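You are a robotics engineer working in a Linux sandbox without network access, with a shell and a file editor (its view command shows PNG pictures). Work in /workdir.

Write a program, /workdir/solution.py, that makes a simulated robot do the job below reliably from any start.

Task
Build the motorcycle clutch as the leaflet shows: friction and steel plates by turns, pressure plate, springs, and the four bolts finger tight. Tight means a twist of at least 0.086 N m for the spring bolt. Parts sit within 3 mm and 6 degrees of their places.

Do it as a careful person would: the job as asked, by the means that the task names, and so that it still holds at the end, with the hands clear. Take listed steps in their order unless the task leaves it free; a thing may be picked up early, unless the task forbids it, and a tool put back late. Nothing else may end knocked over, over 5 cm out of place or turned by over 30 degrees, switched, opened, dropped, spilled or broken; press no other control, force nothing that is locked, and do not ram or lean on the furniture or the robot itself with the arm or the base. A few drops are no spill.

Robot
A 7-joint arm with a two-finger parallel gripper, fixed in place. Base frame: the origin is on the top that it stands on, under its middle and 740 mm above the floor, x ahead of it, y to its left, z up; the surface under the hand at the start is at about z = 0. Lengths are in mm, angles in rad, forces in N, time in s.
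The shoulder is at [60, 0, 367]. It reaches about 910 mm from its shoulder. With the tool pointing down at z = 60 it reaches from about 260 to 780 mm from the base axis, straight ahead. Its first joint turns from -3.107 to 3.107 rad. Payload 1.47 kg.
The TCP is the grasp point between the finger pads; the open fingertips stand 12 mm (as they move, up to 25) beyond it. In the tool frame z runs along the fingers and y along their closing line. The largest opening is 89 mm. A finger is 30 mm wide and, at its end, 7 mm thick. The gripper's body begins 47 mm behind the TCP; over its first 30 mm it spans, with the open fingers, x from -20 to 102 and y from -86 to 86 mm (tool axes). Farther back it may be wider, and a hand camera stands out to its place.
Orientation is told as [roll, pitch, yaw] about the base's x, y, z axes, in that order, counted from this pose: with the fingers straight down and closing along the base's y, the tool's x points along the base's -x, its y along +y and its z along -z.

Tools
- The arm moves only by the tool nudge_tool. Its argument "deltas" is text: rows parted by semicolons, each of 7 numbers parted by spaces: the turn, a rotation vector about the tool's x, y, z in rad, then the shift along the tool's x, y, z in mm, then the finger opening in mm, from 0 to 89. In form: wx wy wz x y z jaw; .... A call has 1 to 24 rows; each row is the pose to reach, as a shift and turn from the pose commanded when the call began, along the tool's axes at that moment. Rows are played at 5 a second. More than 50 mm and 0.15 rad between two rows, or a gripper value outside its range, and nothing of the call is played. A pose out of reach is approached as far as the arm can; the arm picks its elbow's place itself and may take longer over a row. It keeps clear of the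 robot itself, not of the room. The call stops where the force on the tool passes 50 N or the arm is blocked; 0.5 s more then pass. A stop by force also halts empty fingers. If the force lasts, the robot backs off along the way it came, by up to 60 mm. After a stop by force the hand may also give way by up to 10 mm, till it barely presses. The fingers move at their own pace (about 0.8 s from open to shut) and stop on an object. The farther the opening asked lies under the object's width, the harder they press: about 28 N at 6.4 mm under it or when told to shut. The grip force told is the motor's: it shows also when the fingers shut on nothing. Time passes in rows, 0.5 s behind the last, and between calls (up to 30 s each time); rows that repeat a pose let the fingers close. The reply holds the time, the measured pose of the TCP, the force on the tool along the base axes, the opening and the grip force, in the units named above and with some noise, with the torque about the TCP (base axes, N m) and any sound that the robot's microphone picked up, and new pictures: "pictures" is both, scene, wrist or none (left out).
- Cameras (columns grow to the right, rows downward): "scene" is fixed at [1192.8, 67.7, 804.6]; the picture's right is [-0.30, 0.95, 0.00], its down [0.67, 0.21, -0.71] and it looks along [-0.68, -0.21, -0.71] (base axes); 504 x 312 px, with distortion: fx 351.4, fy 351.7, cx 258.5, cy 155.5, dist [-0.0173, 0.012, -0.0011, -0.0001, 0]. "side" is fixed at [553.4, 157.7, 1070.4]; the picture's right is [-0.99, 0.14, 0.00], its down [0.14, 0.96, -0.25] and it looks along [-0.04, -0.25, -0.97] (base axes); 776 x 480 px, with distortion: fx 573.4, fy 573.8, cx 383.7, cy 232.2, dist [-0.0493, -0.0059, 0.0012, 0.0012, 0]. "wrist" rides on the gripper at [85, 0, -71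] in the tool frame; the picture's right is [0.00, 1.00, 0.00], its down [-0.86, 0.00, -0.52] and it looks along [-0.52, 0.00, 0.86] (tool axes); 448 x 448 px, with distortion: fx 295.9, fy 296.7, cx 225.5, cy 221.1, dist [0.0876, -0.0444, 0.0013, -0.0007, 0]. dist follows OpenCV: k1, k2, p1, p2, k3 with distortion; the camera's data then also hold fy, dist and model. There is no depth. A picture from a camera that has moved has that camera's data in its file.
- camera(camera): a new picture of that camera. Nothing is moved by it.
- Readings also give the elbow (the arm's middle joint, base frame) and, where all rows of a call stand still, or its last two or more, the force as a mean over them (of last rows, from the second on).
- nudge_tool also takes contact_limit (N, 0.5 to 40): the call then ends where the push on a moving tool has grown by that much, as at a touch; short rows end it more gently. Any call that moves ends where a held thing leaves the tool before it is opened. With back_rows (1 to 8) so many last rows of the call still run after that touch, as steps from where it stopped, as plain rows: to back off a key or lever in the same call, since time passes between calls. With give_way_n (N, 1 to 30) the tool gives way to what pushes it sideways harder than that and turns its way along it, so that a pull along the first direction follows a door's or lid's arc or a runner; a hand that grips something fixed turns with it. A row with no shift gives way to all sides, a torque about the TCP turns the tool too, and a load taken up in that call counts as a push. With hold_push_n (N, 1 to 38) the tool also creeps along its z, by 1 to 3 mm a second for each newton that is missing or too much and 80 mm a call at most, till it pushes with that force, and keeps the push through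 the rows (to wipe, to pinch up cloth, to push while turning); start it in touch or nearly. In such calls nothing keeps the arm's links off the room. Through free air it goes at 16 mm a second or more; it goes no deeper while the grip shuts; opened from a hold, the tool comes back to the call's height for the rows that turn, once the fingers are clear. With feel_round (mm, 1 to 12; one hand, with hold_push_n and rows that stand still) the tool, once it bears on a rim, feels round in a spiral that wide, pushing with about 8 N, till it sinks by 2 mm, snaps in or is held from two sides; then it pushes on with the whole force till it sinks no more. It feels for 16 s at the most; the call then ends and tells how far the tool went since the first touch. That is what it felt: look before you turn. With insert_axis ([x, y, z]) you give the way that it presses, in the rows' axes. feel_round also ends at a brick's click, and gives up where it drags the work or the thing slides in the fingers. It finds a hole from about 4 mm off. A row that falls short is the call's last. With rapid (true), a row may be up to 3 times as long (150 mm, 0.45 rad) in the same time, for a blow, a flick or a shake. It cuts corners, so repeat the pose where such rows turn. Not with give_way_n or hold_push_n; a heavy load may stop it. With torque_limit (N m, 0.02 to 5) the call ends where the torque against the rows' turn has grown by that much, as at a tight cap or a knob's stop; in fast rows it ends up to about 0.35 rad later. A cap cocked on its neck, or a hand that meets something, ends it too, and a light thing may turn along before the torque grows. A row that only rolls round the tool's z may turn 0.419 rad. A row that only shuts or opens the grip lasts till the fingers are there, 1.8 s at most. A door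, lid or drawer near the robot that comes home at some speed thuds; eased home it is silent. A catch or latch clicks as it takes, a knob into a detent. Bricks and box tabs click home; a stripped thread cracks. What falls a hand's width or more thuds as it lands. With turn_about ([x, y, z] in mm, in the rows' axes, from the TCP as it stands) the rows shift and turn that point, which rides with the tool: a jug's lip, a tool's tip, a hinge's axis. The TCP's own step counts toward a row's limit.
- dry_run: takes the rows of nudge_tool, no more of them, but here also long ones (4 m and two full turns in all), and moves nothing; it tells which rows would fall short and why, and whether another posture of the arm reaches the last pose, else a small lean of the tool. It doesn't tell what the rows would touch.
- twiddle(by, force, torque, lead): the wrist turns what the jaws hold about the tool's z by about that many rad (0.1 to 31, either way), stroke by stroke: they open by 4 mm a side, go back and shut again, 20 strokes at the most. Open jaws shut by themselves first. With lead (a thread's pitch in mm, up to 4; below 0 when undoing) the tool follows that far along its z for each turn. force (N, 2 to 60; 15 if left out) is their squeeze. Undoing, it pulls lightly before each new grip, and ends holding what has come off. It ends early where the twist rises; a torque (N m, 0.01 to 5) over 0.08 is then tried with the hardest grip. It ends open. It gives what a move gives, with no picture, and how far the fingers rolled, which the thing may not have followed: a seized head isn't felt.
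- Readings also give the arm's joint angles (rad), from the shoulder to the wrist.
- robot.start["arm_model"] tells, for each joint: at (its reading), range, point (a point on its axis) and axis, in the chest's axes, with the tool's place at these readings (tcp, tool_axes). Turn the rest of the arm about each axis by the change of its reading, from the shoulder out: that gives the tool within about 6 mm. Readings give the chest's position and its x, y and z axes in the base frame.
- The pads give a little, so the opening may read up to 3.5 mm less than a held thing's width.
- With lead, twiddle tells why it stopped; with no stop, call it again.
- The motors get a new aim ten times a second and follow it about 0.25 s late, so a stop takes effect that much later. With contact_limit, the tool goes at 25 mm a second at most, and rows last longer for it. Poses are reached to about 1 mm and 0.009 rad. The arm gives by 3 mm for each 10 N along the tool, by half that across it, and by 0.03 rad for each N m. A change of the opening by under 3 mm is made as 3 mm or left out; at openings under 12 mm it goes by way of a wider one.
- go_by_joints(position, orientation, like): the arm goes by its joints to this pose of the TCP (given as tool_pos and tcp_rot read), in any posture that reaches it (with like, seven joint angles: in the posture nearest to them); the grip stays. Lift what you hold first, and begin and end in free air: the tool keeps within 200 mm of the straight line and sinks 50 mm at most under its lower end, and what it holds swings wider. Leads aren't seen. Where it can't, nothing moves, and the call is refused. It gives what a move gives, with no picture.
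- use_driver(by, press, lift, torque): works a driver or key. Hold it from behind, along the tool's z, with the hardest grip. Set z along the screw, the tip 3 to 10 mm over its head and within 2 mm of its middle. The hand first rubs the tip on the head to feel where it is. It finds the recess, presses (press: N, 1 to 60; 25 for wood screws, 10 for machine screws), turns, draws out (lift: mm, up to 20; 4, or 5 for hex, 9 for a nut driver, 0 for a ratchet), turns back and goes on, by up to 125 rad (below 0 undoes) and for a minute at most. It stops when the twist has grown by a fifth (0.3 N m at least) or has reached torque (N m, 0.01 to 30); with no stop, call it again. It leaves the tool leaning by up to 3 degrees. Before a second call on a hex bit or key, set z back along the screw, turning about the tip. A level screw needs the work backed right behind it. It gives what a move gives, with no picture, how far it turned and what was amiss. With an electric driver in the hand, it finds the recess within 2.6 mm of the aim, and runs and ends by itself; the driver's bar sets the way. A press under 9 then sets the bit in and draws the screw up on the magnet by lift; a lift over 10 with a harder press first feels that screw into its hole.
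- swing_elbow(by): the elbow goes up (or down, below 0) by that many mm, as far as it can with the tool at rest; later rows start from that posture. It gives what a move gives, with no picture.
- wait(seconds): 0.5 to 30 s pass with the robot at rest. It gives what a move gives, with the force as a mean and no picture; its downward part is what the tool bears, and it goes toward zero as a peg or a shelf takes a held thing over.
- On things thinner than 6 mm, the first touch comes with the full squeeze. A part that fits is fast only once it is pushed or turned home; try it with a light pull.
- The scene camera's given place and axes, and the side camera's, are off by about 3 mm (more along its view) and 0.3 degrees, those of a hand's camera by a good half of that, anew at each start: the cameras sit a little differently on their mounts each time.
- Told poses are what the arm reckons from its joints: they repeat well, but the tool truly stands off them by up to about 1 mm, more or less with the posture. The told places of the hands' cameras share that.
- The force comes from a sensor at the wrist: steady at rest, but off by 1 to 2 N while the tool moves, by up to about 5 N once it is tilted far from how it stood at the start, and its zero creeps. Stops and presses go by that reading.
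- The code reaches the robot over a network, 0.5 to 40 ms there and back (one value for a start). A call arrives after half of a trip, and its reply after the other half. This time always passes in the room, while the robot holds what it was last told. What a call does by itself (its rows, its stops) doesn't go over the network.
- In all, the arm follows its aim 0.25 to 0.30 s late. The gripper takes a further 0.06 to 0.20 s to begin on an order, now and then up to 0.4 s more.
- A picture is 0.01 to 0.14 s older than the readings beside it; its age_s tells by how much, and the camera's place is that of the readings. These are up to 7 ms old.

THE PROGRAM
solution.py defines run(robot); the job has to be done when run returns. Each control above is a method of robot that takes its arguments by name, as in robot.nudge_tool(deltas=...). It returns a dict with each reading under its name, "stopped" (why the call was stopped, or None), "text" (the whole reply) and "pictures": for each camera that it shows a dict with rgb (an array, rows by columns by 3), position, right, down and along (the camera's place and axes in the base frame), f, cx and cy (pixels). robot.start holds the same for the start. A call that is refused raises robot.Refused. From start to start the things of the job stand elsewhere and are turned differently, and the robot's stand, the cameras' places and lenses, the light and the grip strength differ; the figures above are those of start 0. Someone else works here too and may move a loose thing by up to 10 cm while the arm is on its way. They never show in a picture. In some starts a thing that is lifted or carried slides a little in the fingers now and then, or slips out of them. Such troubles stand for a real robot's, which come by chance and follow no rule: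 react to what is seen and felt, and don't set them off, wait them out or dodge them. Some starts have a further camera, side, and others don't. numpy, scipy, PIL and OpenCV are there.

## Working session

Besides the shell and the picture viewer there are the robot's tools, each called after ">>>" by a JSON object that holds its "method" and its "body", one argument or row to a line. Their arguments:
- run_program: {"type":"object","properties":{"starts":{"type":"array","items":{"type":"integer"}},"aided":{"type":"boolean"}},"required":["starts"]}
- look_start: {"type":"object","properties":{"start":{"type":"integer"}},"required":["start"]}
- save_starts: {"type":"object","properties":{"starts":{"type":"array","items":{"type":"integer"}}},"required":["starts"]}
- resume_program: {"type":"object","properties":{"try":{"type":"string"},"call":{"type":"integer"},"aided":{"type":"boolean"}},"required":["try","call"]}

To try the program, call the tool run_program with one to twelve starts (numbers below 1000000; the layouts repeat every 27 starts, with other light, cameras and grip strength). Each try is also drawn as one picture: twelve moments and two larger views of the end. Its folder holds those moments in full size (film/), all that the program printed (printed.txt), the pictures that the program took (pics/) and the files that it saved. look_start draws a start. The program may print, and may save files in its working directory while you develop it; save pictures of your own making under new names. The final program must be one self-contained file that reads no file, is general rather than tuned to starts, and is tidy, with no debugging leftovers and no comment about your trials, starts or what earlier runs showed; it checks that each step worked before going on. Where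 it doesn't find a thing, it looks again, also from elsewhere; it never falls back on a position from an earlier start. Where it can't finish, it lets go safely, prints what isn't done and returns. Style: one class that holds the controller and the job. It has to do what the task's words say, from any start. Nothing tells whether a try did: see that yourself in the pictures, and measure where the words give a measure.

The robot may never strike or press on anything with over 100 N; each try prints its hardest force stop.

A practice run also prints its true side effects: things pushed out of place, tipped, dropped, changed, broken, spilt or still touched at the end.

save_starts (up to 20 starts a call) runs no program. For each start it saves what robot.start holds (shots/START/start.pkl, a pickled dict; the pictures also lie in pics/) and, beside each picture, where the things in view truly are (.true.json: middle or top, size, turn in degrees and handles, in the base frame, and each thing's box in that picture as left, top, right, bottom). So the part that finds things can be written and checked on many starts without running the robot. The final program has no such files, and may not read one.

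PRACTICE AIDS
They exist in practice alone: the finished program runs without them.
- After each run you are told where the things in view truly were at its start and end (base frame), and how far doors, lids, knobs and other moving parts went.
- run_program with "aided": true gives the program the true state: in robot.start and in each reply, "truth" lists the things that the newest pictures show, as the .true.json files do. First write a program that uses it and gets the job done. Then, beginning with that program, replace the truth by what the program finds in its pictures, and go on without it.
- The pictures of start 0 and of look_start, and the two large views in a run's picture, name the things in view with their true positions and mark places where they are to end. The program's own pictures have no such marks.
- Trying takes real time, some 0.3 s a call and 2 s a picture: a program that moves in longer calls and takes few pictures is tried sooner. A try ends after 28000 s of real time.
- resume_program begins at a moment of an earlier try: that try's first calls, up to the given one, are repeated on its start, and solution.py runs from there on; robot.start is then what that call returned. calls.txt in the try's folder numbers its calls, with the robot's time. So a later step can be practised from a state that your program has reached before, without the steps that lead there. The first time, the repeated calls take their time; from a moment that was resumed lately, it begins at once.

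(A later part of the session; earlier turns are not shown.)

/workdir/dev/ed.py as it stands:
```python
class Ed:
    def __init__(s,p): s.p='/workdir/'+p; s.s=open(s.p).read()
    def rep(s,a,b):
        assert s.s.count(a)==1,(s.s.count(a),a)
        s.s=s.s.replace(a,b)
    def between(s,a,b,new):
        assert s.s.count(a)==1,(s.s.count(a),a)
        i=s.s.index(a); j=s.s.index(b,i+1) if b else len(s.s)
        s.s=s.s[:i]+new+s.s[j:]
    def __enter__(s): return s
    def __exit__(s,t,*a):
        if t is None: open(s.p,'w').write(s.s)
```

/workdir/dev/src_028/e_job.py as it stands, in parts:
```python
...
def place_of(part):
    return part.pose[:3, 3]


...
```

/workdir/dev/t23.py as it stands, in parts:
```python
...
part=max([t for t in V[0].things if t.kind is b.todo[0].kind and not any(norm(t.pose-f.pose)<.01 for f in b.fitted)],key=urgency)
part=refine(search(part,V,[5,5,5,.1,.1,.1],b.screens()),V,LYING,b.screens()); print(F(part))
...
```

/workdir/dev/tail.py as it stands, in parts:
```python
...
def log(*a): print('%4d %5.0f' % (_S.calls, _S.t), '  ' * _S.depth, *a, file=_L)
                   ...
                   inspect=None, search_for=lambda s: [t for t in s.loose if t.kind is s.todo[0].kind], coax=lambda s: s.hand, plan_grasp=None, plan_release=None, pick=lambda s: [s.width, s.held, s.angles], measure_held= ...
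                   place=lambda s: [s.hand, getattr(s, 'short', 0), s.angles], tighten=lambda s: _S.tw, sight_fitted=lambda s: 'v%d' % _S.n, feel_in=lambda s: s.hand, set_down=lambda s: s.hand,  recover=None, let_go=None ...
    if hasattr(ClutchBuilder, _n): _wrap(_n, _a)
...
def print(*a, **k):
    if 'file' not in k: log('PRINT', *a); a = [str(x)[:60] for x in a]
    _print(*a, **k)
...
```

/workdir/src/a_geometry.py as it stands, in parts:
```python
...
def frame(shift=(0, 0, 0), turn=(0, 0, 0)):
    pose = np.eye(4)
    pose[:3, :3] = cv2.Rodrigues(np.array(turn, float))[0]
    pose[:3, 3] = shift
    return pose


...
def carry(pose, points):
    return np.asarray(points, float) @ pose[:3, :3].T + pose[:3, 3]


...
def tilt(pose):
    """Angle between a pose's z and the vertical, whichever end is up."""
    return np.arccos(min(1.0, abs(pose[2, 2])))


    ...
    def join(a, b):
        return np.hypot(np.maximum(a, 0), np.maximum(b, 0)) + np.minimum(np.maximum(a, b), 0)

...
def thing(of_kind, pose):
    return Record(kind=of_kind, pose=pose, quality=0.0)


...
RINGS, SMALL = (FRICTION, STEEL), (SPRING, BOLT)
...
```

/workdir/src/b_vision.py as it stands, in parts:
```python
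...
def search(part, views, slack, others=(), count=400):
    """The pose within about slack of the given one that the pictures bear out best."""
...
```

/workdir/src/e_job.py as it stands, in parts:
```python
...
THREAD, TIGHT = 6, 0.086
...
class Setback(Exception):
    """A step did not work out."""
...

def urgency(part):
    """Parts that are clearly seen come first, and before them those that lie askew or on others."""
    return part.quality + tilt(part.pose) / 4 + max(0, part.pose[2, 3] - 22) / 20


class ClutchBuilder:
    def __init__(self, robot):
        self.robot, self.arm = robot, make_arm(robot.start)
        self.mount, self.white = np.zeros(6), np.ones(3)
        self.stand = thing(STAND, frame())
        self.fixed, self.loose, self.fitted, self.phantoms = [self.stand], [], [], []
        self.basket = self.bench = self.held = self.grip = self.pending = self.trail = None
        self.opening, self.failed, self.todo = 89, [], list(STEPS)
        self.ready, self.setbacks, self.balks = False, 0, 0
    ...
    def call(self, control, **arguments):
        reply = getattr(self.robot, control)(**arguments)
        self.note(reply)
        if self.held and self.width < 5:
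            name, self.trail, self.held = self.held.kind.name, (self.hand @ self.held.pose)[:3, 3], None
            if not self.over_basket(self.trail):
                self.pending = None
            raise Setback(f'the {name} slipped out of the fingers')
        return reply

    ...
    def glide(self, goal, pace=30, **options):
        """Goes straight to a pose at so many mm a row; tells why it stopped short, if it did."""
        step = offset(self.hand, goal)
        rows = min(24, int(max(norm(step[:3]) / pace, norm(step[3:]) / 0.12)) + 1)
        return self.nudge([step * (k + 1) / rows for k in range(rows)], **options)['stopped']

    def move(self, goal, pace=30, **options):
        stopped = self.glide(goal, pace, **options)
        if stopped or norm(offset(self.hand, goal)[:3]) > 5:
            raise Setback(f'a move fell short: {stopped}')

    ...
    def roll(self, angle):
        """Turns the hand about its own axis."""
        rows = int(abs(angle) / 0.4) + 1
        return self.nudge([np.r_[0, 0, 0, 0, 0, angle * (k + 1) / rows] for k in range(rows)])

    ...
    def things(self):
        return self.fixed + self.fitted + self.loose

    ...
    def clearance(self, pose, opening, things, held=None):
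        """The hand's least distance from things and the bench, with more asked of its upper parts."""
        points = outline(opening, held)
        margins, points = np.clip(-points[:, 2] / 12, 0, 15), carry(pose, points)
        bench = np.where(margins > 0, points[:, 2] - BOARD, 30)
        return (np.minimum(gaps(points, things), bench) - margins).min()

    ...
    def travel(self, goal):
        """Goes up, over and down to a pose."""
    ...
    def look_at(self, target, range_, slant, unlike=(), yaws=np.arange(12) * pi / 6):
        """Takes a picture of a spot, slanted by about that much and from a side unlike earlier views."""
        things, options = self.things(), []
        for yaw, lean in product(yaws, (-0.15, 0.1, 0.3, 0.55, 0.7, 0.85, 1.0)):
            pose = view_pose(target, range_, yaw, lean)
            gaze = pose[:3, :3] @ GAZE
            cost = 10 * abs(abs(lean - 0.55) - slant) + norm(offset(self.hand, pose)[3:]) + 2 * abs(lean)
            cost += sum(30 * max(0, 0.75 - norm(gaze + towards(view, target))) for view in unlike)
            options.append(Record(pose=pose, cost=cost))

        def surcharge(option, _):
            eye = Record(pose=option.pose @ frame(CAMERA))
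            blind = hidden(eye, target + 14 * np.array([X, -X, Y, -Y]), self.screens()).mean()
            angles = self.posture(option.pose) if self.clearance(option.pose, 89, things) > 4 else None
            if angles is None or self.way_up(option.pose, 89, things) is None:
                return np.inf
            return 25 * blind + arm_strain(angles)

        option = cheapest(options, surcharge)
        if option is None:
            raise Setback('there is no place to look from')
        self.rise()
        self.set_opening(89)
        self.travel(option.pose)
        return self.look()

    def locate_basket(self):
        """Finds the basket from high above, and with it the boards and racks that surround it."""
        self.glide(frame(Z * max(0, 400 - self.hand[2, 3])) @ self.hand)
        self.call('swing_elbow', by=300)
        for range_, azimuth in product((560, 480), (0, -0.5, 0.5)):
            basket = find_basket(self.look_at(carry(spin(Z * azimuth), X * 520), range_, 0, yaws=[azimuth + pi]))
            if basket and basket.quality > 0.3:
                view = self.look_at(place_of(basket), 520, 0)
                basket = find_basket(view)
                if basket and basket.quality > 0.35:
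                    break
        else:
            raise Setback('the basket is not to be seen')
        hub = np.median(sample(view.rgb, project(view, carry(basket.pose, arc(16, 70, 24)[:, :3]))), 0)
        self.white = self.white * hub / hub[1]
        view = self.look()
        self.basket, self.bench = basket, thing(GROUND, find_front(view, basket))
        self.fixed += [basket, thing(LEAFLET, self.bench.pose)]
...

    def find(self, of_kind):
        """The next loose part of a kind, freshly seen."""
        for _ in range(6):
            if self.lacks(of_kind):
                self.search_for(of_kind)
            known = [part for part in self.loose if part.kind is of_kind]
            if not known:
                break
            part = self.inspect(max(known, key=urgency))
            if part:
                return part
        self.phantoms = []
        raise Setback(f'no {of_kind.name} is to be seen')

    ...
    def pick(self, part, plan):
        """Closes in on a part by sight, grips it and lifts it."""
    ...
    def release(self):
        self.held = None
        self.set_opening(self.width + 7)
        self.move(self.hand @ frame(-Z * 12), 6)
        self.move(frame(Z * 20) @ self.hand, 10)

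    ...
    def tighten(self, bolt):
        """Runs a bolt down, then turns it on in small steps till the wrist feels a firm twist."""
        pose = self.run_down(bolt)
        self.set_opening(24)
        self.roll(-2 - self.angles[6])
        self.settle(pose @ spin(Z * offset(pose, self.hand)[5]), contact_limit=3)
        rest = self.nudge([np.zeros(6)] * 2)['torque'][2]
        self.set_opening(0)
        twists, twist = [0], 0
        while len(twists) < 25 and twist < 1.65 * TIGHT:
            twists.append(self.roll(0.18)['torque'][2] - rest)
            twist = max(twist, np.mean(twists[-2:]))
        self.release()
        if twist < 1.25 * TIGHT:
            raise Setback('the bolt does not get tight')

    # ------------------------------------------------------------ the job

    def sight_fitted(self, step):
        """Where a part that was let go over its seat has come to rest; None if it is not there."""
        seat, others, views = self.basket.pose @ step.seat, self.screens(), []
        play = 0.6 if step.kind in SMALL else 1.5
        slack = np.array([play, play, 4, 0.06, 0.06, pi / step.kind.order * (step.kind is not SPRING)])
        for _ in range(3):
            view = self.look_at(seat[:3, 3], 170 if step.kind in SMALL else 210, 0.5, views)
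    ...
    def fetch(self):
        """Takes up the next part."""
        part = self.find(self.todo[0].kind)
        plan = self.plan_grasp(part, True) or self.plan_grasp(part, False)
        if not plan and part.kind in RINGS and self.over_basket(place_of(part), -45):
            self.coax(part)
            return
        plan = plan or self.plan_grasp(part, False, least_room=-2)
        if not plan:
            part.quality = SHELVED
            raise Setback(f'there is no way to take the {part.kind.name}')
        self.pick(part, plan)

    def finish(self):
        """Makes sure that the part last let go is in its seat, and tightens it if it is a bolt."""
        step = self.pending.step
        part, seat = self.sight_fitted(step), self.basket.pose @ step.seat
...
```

```bash
cd /workdir; cat > dev/near.py <<'E'
import glob,re,sys
for d in sorted(sum((glob.glob('/workdir/runs/%s*'%p) for p in sys.argv[1:]),[])):
    L=open(d+'/log.txt').read().split('\n'); out=[]; n=0; tw=[]; q={}; extra=[]
    for l in L:
        if 'measure_held' in l: n=0
        if '* nudge_tool stopped' in l: n+=1
        m=re.search(r'measure_held (\w+)',l)
        if m: k=m.group(1)[0]
        if ' feel_in ' in l: out.append('%s%d'%(k,n))
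        if ' place  ' in l and k in 'fs' and n and 'feel_in' not in prev: out.append('R%d'%n)
        m=re.search(r'sight_fitted (\w+)<.*q([\d.]+)',l)
        if m: q[m.group(1)]=min(q.get(m.group(1),9),float(m.group(2)))
        m=re.search(r'inspect (\w+)<.*q([\d.]+)',l)
        if m: q['i'+m.group(1)]=min(q.get('i'+m.group(1),9),float(m.group(2)))
        if ' tighten  [' in l: tw.append(len(l.split('[')[1].split()))
        for w in ('REFUSED','POSTURE','heard','search_for','inspect   ','its limit','blocked'):
            if w in l: extra.append(w.strip()+l.split()[0])
        prev=l
    print(d[-11:],' '.join(out),'| tw',tw,'|',' '.join('%s%.2f'%(k[:3],v) for k,v in q.items() if v<.42),'|',' '.join(extra[:12]))
E
python3 dev/near.py 037 038
```

```text
037_start54 p0 s1 s0 s0 s0 b1 b1 b2 b1 | tw [9, 3, 3, 7] | ibo0.35 bol0.33 | search_for323 inspect617
037_start55 R1 p0 s1 s0 s0 s0 b1 b1 | tw [5, 4] | ibo0.33 bol0.36 | search_for311 REFUSED490 REFUSED491 REFUSED492 REFUSED494 REFUSED495 REFUSED496 REFUSED498 REFUSED499 REFUSED502 search_for732 inspect770
037_start57 p1 s0 s3 s0 s0 b1 b1 b1 b2 | tw [6, 7, 2, 3] | ste0.41 ibo0.33 bol0.32 | search_for156 inspect621 search_for627
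037_start58 p0 s0 s0 s1 s0 b3 b1 b1 | tw [7, 5, 24] | ibo0.35 bol0.38 | search_for301 REFUSED486 inspect730 search_for743 inspect747 search_for787
037_start59 p0 s15 s3 s0 s0 s0 b1 b1 b1 b2 | tw [4, 5, 8, 2] | ste0.38 ibo0.39 bol0.34 | inspect254 search_for258 inspect562 inspect636 inspect712 inspect790
037_start62 p1 s0 s0 s0 s0 b1 b1 b1 b1 | tw [3, 5, 5, 4] | ibo0.41 bol0.33 | search_for335
038_start60 p0 s0 s1 s0 s0 b1 b1 b1 b1 | tw [7, 8, 4, 2] | ste0.39 ibo0.38 bol0.34 | search_for189
038_start61 p1 s4 s0 s0 s0 b1 b3 b1 b1 | tw [9, 4, 3, 3] | ibo0.35 bol0.33 | search_for339
038_start63 p1 s0 s0 s0 s0 b1 b1 b1 b3 | tw [8, 12, 24, 18] | ste0.38 ibo0.40 bol0.36 | search_for118 search_for202 search_for376 search_for405 inspect561 inspect571 inspect581
038_start64 p0 s5 s0 s1 s0 b1 b2 b1 b1 | tw [7, 4, 10, 3] | ibo0.39 bol0.35 | search_for390 REFUSED412
038_start65 p0 s0 s0 s0 s0 b1 b1 b1 b1 | tw [7, 7, 12, 5] | ibo0.41 bol0.35 | search_for263 heard400 search_for406
038_start66 p0 s0 s0 s0 s0 b1 b1 b1 b1 | tw [2, 5, 4, 8] | ibo0.36 bol0.35 | search_for157 inspect468
038_start67 p0 s0 s0 s0 s0 b1 b1 b3 b2 | tw [8, 6, 2, 3] | ste0.38 ibo0.35 bol0.35 | search_for327
038_start68 p0 s0 s0 s0 s0 b1 b1 b1 b1 | tw [8, 5, 3, 3] | ste0.39 ibo0.36 bol0.35 | 
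038_start69  | tw [] | ste0.41 | its limit113 heard115 search_for182 search_for309 search_for433 search_for493 search_for553 search_for613 search_for673 search_for733 search_for793 search_for853
038_start70 p0 s0 s0 s1 s0 b1 b1 b1 b1 | tw [8, 7, 3, 3] | ibo0.38 bol0.36 | inspect437
038_start71 p0 s0 s0 s5 s0 b1 b1 b1 b1 | tw [5, 7, 5, 4] | ibo0.36 bol0.32 | search_for320 REFUSED343 inspect503 inspect722
038_start72 p0 s0 s0 s0 s0 b1 b1 b1 b2 | tw [7, 7, 5, 3] | ibo0.40 bol0.35 | 
```

```bash
cd /workdir; for s in 63 64 65; do dev/lg 038_start$s 250 | grep "tighten" | cut -c12-; done; for r in 038_start63 037_start58 038_start72 038_start61; do grep -h "roll tighten" runs/$r/c.txt | tail -1 | cut -c1-200; grep -o "grip_force[^,]*" runs/$r/calls.txt | sort | uniq -c | sort -k3 -n | tail -1; done; head -c 600 runs/038_start63/calls.txt; for r in 037_start59 038_start63 038_start71; do dev/lg $r 900 | grep "survey" | tr ' ' '\n' | grep -c "bol<"; dev/lg $r 900 | grep "survey" | grep -o "bol<[^>]*>q...."| tr '\n' ' '; done
```

```text
 tighten  [0.03 -0.03 -0.06 0.08 0.09 0.11 0.15 0.17] 
 tighten  [0.12 0.13 0.15 0.13 0.13 0.15 0.07 0.02 -0.02 -0.07 0.18 0.13] 
 tighten  [0.10 0.12 0.11 0.11 0.05 0.03 -0.02 -0.02 0.12 0.11 0.06 0.01 -0.02 -0.08 0.13 0.09 0.08 0.01 -0.02 -0.03 0.14 0.13 0.09 0.03] 
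 tighten  [-0.08 0.10 0.12 0.12 0.12 0.12 0.10 0.01 -0.02 -0.06 0.13 0.14 0.09 0.04 -0.02 -0.08 0.17 0.15] 
 tighten  [0.07 0.08 0.08 0.09 0.09 0.15 0.14] 
 tighten  [-0.08 0.09 0.13 0.14] 
 tighten  [0.12 0.12 0.14 0.14 0.09 0.06 -0.03 -0.11 0.14 0.16] 
 tighten  [0.10 0.12 0.18] 
 tighten  [0.06 0.08 0.14 0.14 0.12 0.16 0.15] 
 tighten  [-0.05 0.13 0.13 0.11 0.18 0.11 0.21] 
 tighten  [0.13 0.14 0.14 0.16 0.14 0.11 0.08 0.00 -0.04 0.11 0.18 0.13] 
 tighten  [0.13 0.15 0.12 0.15 0.20] 
1 1.2 s nudge_tool
2 2.8 s swing_elbow
3 6.8 s go_by_joints
4 7.6 s nudge_tool
5 10.2 s go_by_joints
6 10.9 s nudge_tool
7 12.7 s nudge_tool
8 14.9 s nudge_tool
9 16.5 s go_by_joints
10 17.2 s nudge_tool
11 20.0 s nudge_tool
12 21.0 s nudge_tool
13 23.2 s nudge_tool
14 24.6 s go_by_joints
15 25.4 s nudge_tool
16 26.8 s go_by_joints
17 27.6 s nudge_tool
18 28.3 s nudge_tool
19 29.2 s nudge_tool
20 31.7 s go_by_joints
21 32.4 s nudge_tool
22 34.4 s go_by_joints
23 35.2 s nudge_tool
24 40.6 s go_by_joints
25 41.3 s nudge_tool
26 43.3 s go_by_joints
27 44.1 s nudge_tool
28 51.1 s go_by_joints
29 58
bol<309.8 -143.3 22.9|y67 t54.5>q0.29 bol<350.2 -95.1 15.2|y-8 t66.3>q0.25 bol<292.7 80.0 12.8|y-54 t27.5>q0.24 bol<344.8 -66.2 14.2|y-154 t57.9>q0.19 bol<595.7 -88.5 12.0|y77 t2.0>q0.46 bol<561.0 -54.2 16.9|y19 t14.9>q0.44 bol<666.6 -93.7 13.0|y51 t3.9>q0.32 bol<554.6 -6.0 8.0|y43 t5.2>q0.31 7
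bol<384.2 -60.1 13.3|y3 t65.8>q0.28 bol<367.6 -39.8 12.0|y-2 t60.0>q0.22 bol<631.0 -54.4 15.1|y11 t2.4>q0.46 bol<575.1 -28.4 9.5|y-39 t1.3>q0.39 bol<772.9 -136.7 18.8|y14 t10.0>q0.35 bol<625.1 6.2 7.2|y-263 t4.4>q0.31 bol<872.7 -217.5 11.1|y-128 t84.3>q0.27 6
bol<632.1 -54.0 13.9|y15 t1.2>q0.44 bol<344.4 3.8 11.8|y-154 t57.0>q0.19 bol<562.5 16.7 16.8|y13 t0.7>q0.46 bol<597.7 -18.6 17.5|y1 t3.0>q0.45 bol<560.0 72.9 9.0|y-113 t2.7>q0.32 bol<835.9 -179.8 14.7|y-123 t81.2>q0.27 
```

```bash
cd /workdir; cp -r src dev/src_038; cat > /tmp/p.py <<'E'
exec(open('/workdir/dev/ed.py').read())
with Ed('src/e_job.py') as e:
    e.between("def urgency(part):","class ClutchBuilder",'''def urgency(part):
    """Parts that are clearly seen, lie askew or lie on others come first; far ones come last."""
    x, y, z = place_of(part)
    return part.quality + tilt(part.pose) / 4 + max(0, z - 22) / 20 - max(0, np.hypot(x, y) - 760) / 200


''')
    e.rep("if self.held and self.width < 5:","if self.held and self.width < 8:")
    e.rep("""        self.travel(option.pose)
        self.glide(frame(-Z * 16) @ self.hand, 1.5, contact_limit=2)
        self.loose.append(thing(of_kind, self.hand @ self.held.pose))
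        self.release()
""","""        self.travel(option.pose)
        self.lay()

    def lay(self):
        \"\"\"Lowers the held part till it touches, and lets it go.\"\"\"
        self.glide(frame(-Z * 22) @ self.hand, 1.5, contact_limit=2)
        self.loose.append(thing(self.held.kind, self.hand @ self.held.pose))
        self.release()

    def draw_near(self):
        \"\"\"Shifts a far ring, which only a slanted pinch could reach, to where it can be taken squarely.\"\"\"
        way = -self.bench.pose[:3, 0] * np.sign(self.bench.pose[:3, 0] @ self.hand[:3, 3])
        for span in (155, 125, 95):
            poses = [frame(way * step) @ self.hand for step in np.linspace(0, span, 8)]
            if (min(self.clearance(pose, self.width, self.things(), self.held) for pose in poses) > 1
                    and self.clearance(frame(-Z * 16) @ poses[-1], self.width + 7, self.loose, self.held) > 5):
                self.move(poses[-1], 15, contact_limit=5)
                self.lay()
                return
""")
    e.rep("""        self.pick(part, plan)

    def finish""","""        self.pick(part, plan)
        if part.kind in RINGS and abs(self.held.pose[1, 2]) > 0.1 and norm(self.hand[:2, 3]) > 730:
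            self.draw_near()

    def finish""")
    e.between("        twists, twist = [0], 0\n","    # ------------------------------------------------------------ the job",'''        twists = [0]
        for reserve in np.linspace(1.7, 1.15, 27):
            twists.append(self.roll(0.18)['torque'][2] - rest)
            if np.mean(twists[-2:]) > reserve * TIGHT:
                self.release()
                return
        self.release()
        raise Setback('the bolt does not get tight')

''')
with Ed('dev/tail.py') as e:
    e.rep("recover=None, let_go=None","draw_near=lambda s: s.hand")
E
python3 /tmp/p.py; dev/mk; grep -h "pick  \[" runs/03[78]*/log.txt -B3 | grep -B3 "pick  \[.*\(fri\|ste\)<.* t\([6-9]\|1[0-9]\)\.[0-9]>" | grep plan_grasp | grep -o "pose=<[^|]*" | awk '{gsub("pose=<","");printf "%d ", sqrt($1*$1+$2*$2)}'; echo; dev/lg 038_start66 200 | grep -B6 -A14 "slipped" | tail -22
```

```text
824 291 818 810 832 800 804 257 827 832 800 798 823 827 805 832 800 824 832 800 832 799 831 800 831 800 832 800 
 132   197  inspect ste<445.8 64.8 18.7|y0 t0.7>q0.65  
 132   197  plan_grasp {cost=0.52 least=0.50 depth=4.00 width=17 opening=23 pose=<412.0 98.2 40.2|y-135 t0.7> touch=False total=4.03}  
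 142   214  pick  [17.10 ste<0.1 47.7 20.5|y-135 t0.5>q0.00 [ 0.3  0.3  0.   2.6  0.   0.2 -0.5]] 
 143   215    measure_held ste<445.7 65.7 33.8|y0 t0.2>q0.55 [ste<-0.1 47.3 21.4|y-135 t0.4>q0.55 17.10 v39 true-est [-0.7 -0.7 -1.8] tilt 0] 
 143   215    plan_release {cost=0.73 step=step seat=<0.0 0.0 57.9|y-225 t0.0> pose=<511.9 -138.8 80.2|y-225 t0.4> rise=31.10 total=6.72}  
 145   219    * go_by_joints the held thing left the tool; the commanded pose is now the  [507.9, -107.5, 161.6] F [0.0, -3.2, 0.9] w 0.0 
 145   219  place RAISED Setback('the steel plate slipped out of the fingers')
 145   219  PRINT Setback: the steel plate slipped out of the fingers.
 153   236  sight_fitted  v42 
 153   236  PRINT Setback: the steel plate is not in its seat.
 153   236  ===== steel plate 3
 157   242  search_for  [ste<333.2 -55.3 19.6|y0 t0.1>q0.48 ste<480.7 -119.3 59.7|y75 t42.1>q0.47] (11s)
 161   260  inspect ste<480.7 -119.1 59.6|y75 t42.4>q0.50  
 161   260  plan_grasp   (18s)
 161   260  plan_grasp   (17s)
 161   260  plan_grasp {cost=0.73 least=0.50 depth=4.00 width=17 opening=23 pose=<460.7 -73.0 45.7|y-148 t42.4> touch=False total=11.11}  (5s)
 173   307  pick  [17.10 ste<-0.1 47.7 20.8|y-225 t0.4>q0.00 [ 0.3  0.5 -0.2  2.3 -1.1  0.7  0.7]] 
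 174   308    measure_held ste<481.7 -118.6 76.1|y75 t42.6>q0.48 [ste<-0.1 47.9 20.9|y-226 t0.3>q0.48 17.10 v49 true-est [-0.7 -0.4 -1.1] tilt 42] 
 174   308    plan_release {cost=0.75 step=step seat=<0.0 0.0 57.9|y-135 t0.0> pose=<512.8 -138.7 79.6|y-226 t0.3> rise=31.10 total=7.16}  
 178   312    measure_held ste<478.6 -172.1 121.2|y-0 t0.4>q0.45 [ste<0.1 48.2 20.7|y-226 t0.3>q0.45 17.10 v50 true-est [-0.6  1.1 -2.2] tilt 0] 
 180   315    measure_held ste<479.1 -172.3 103.9|y-0 t0.1>q0.46 [ste<0.3 48.0 20.6|y-226 t0.3>q0.46 17.10 v51 true-est [-0.1  0.3 -1.9] tilt 0] 
 188   323  place  [<512.2 -138.5 142.2|y-226 t0.3> 0 [-0.3  0.3 -0.   2.2  0.   0.6  0.5]] 
```

```bash
cd /workdir; cat > /tmp/p.py <<'E'
exec(open('/workdir/dev/ed.py').read())
with Ed('src/e_job.py') as e:
    e.between("def urgency(part):","class ClutchBuilder",'')
    e.rep("""    def find(self, of_kind):""","""    def urgency(self, part):
        \"\"\"Parts that are clearly seen, lie askew or lie on others come first; outlying ones come last.\"\"\"
        x, y, z = place_of(part) - place_of(self.basket)
        return part.quality + tilt(part.pose) / 4 + max(0, z - 22) / 20 - max(0, np.hypot(x, y) - 260) / 200

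    def find(self, of_kind):""")
    e.rep("key=urgency","key=self.urgency")
    e.between("    def draw_near(self):","        for span in (155",'''    def draw_in(self):
        """Shifts an outlying ring, which only a slanted pinch could reach, to where it can be taken squarely."""
        along = carry(inv(self.bench.pose), place_of(thing(None, self.hand @ self.held.pose)))[0]
        way = -self.bench.pose[:3, 0] * np.sign(along)
''')
    e.rep("along = carry(inv(self.bench.pose), place_of(thing(None, self.hand @ self.held.pose)))[0]","along = (inv(self.bench.pose) @ self.hand @ self.held.pose)[0, 3]")
    e.rep("        for span in (155, 125, 95):","        for span in (155, 125, 95) if abs(along) > 280 else ():")
    e.rep(""" and norm(self.hand[:2, 3]) > 730:
            self.draw_near()""",""":
            self.draw_in()""")
with Ed('dev/tail.py') as e:
    e.rep("draw_near=","draw_in=")
E
python3 /tmp/p.py; sed -i 's/key=urgency/key=b.urgency/' dev/t23.py; dev/mk; grep -n "def draw_in" -A13 src/e_job.py
```

```text
572:    def draw_in(self):
573-        """Shifts an outlying ring, which only a slanted pinch could reach, to where it can be taken squarely."""
574-        along = (inv(self.bench.pose) @ self.hand @ self.held.pose)[0, 3]
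575-        way = -self.bench.pose[:3, 0] * np.sign(along)
576-        for span in (155, 125, 95) if abs(along) > 280 else ():
577-            poses = [frame(way * step) @ self.hand for step in np.linspace(0, span, 8)]
578-            if (min(self.clearance(pose, self.width, self.things(), self.held) for pose in poses) > 1
579-                    and self.clearance(frame(-Z * 16) @ poses[-1], self.width + 7, self.loose, self.held) > 5):
580-                self.move(poses[-1], 15, contact_limit=5)
581-                self.lay()
582-                return
583-
584-    def coax(self, ring):
585-        """Turns a ring that hangs on the hub or the basket's rim with a fingertip, so that it drops in."""
```

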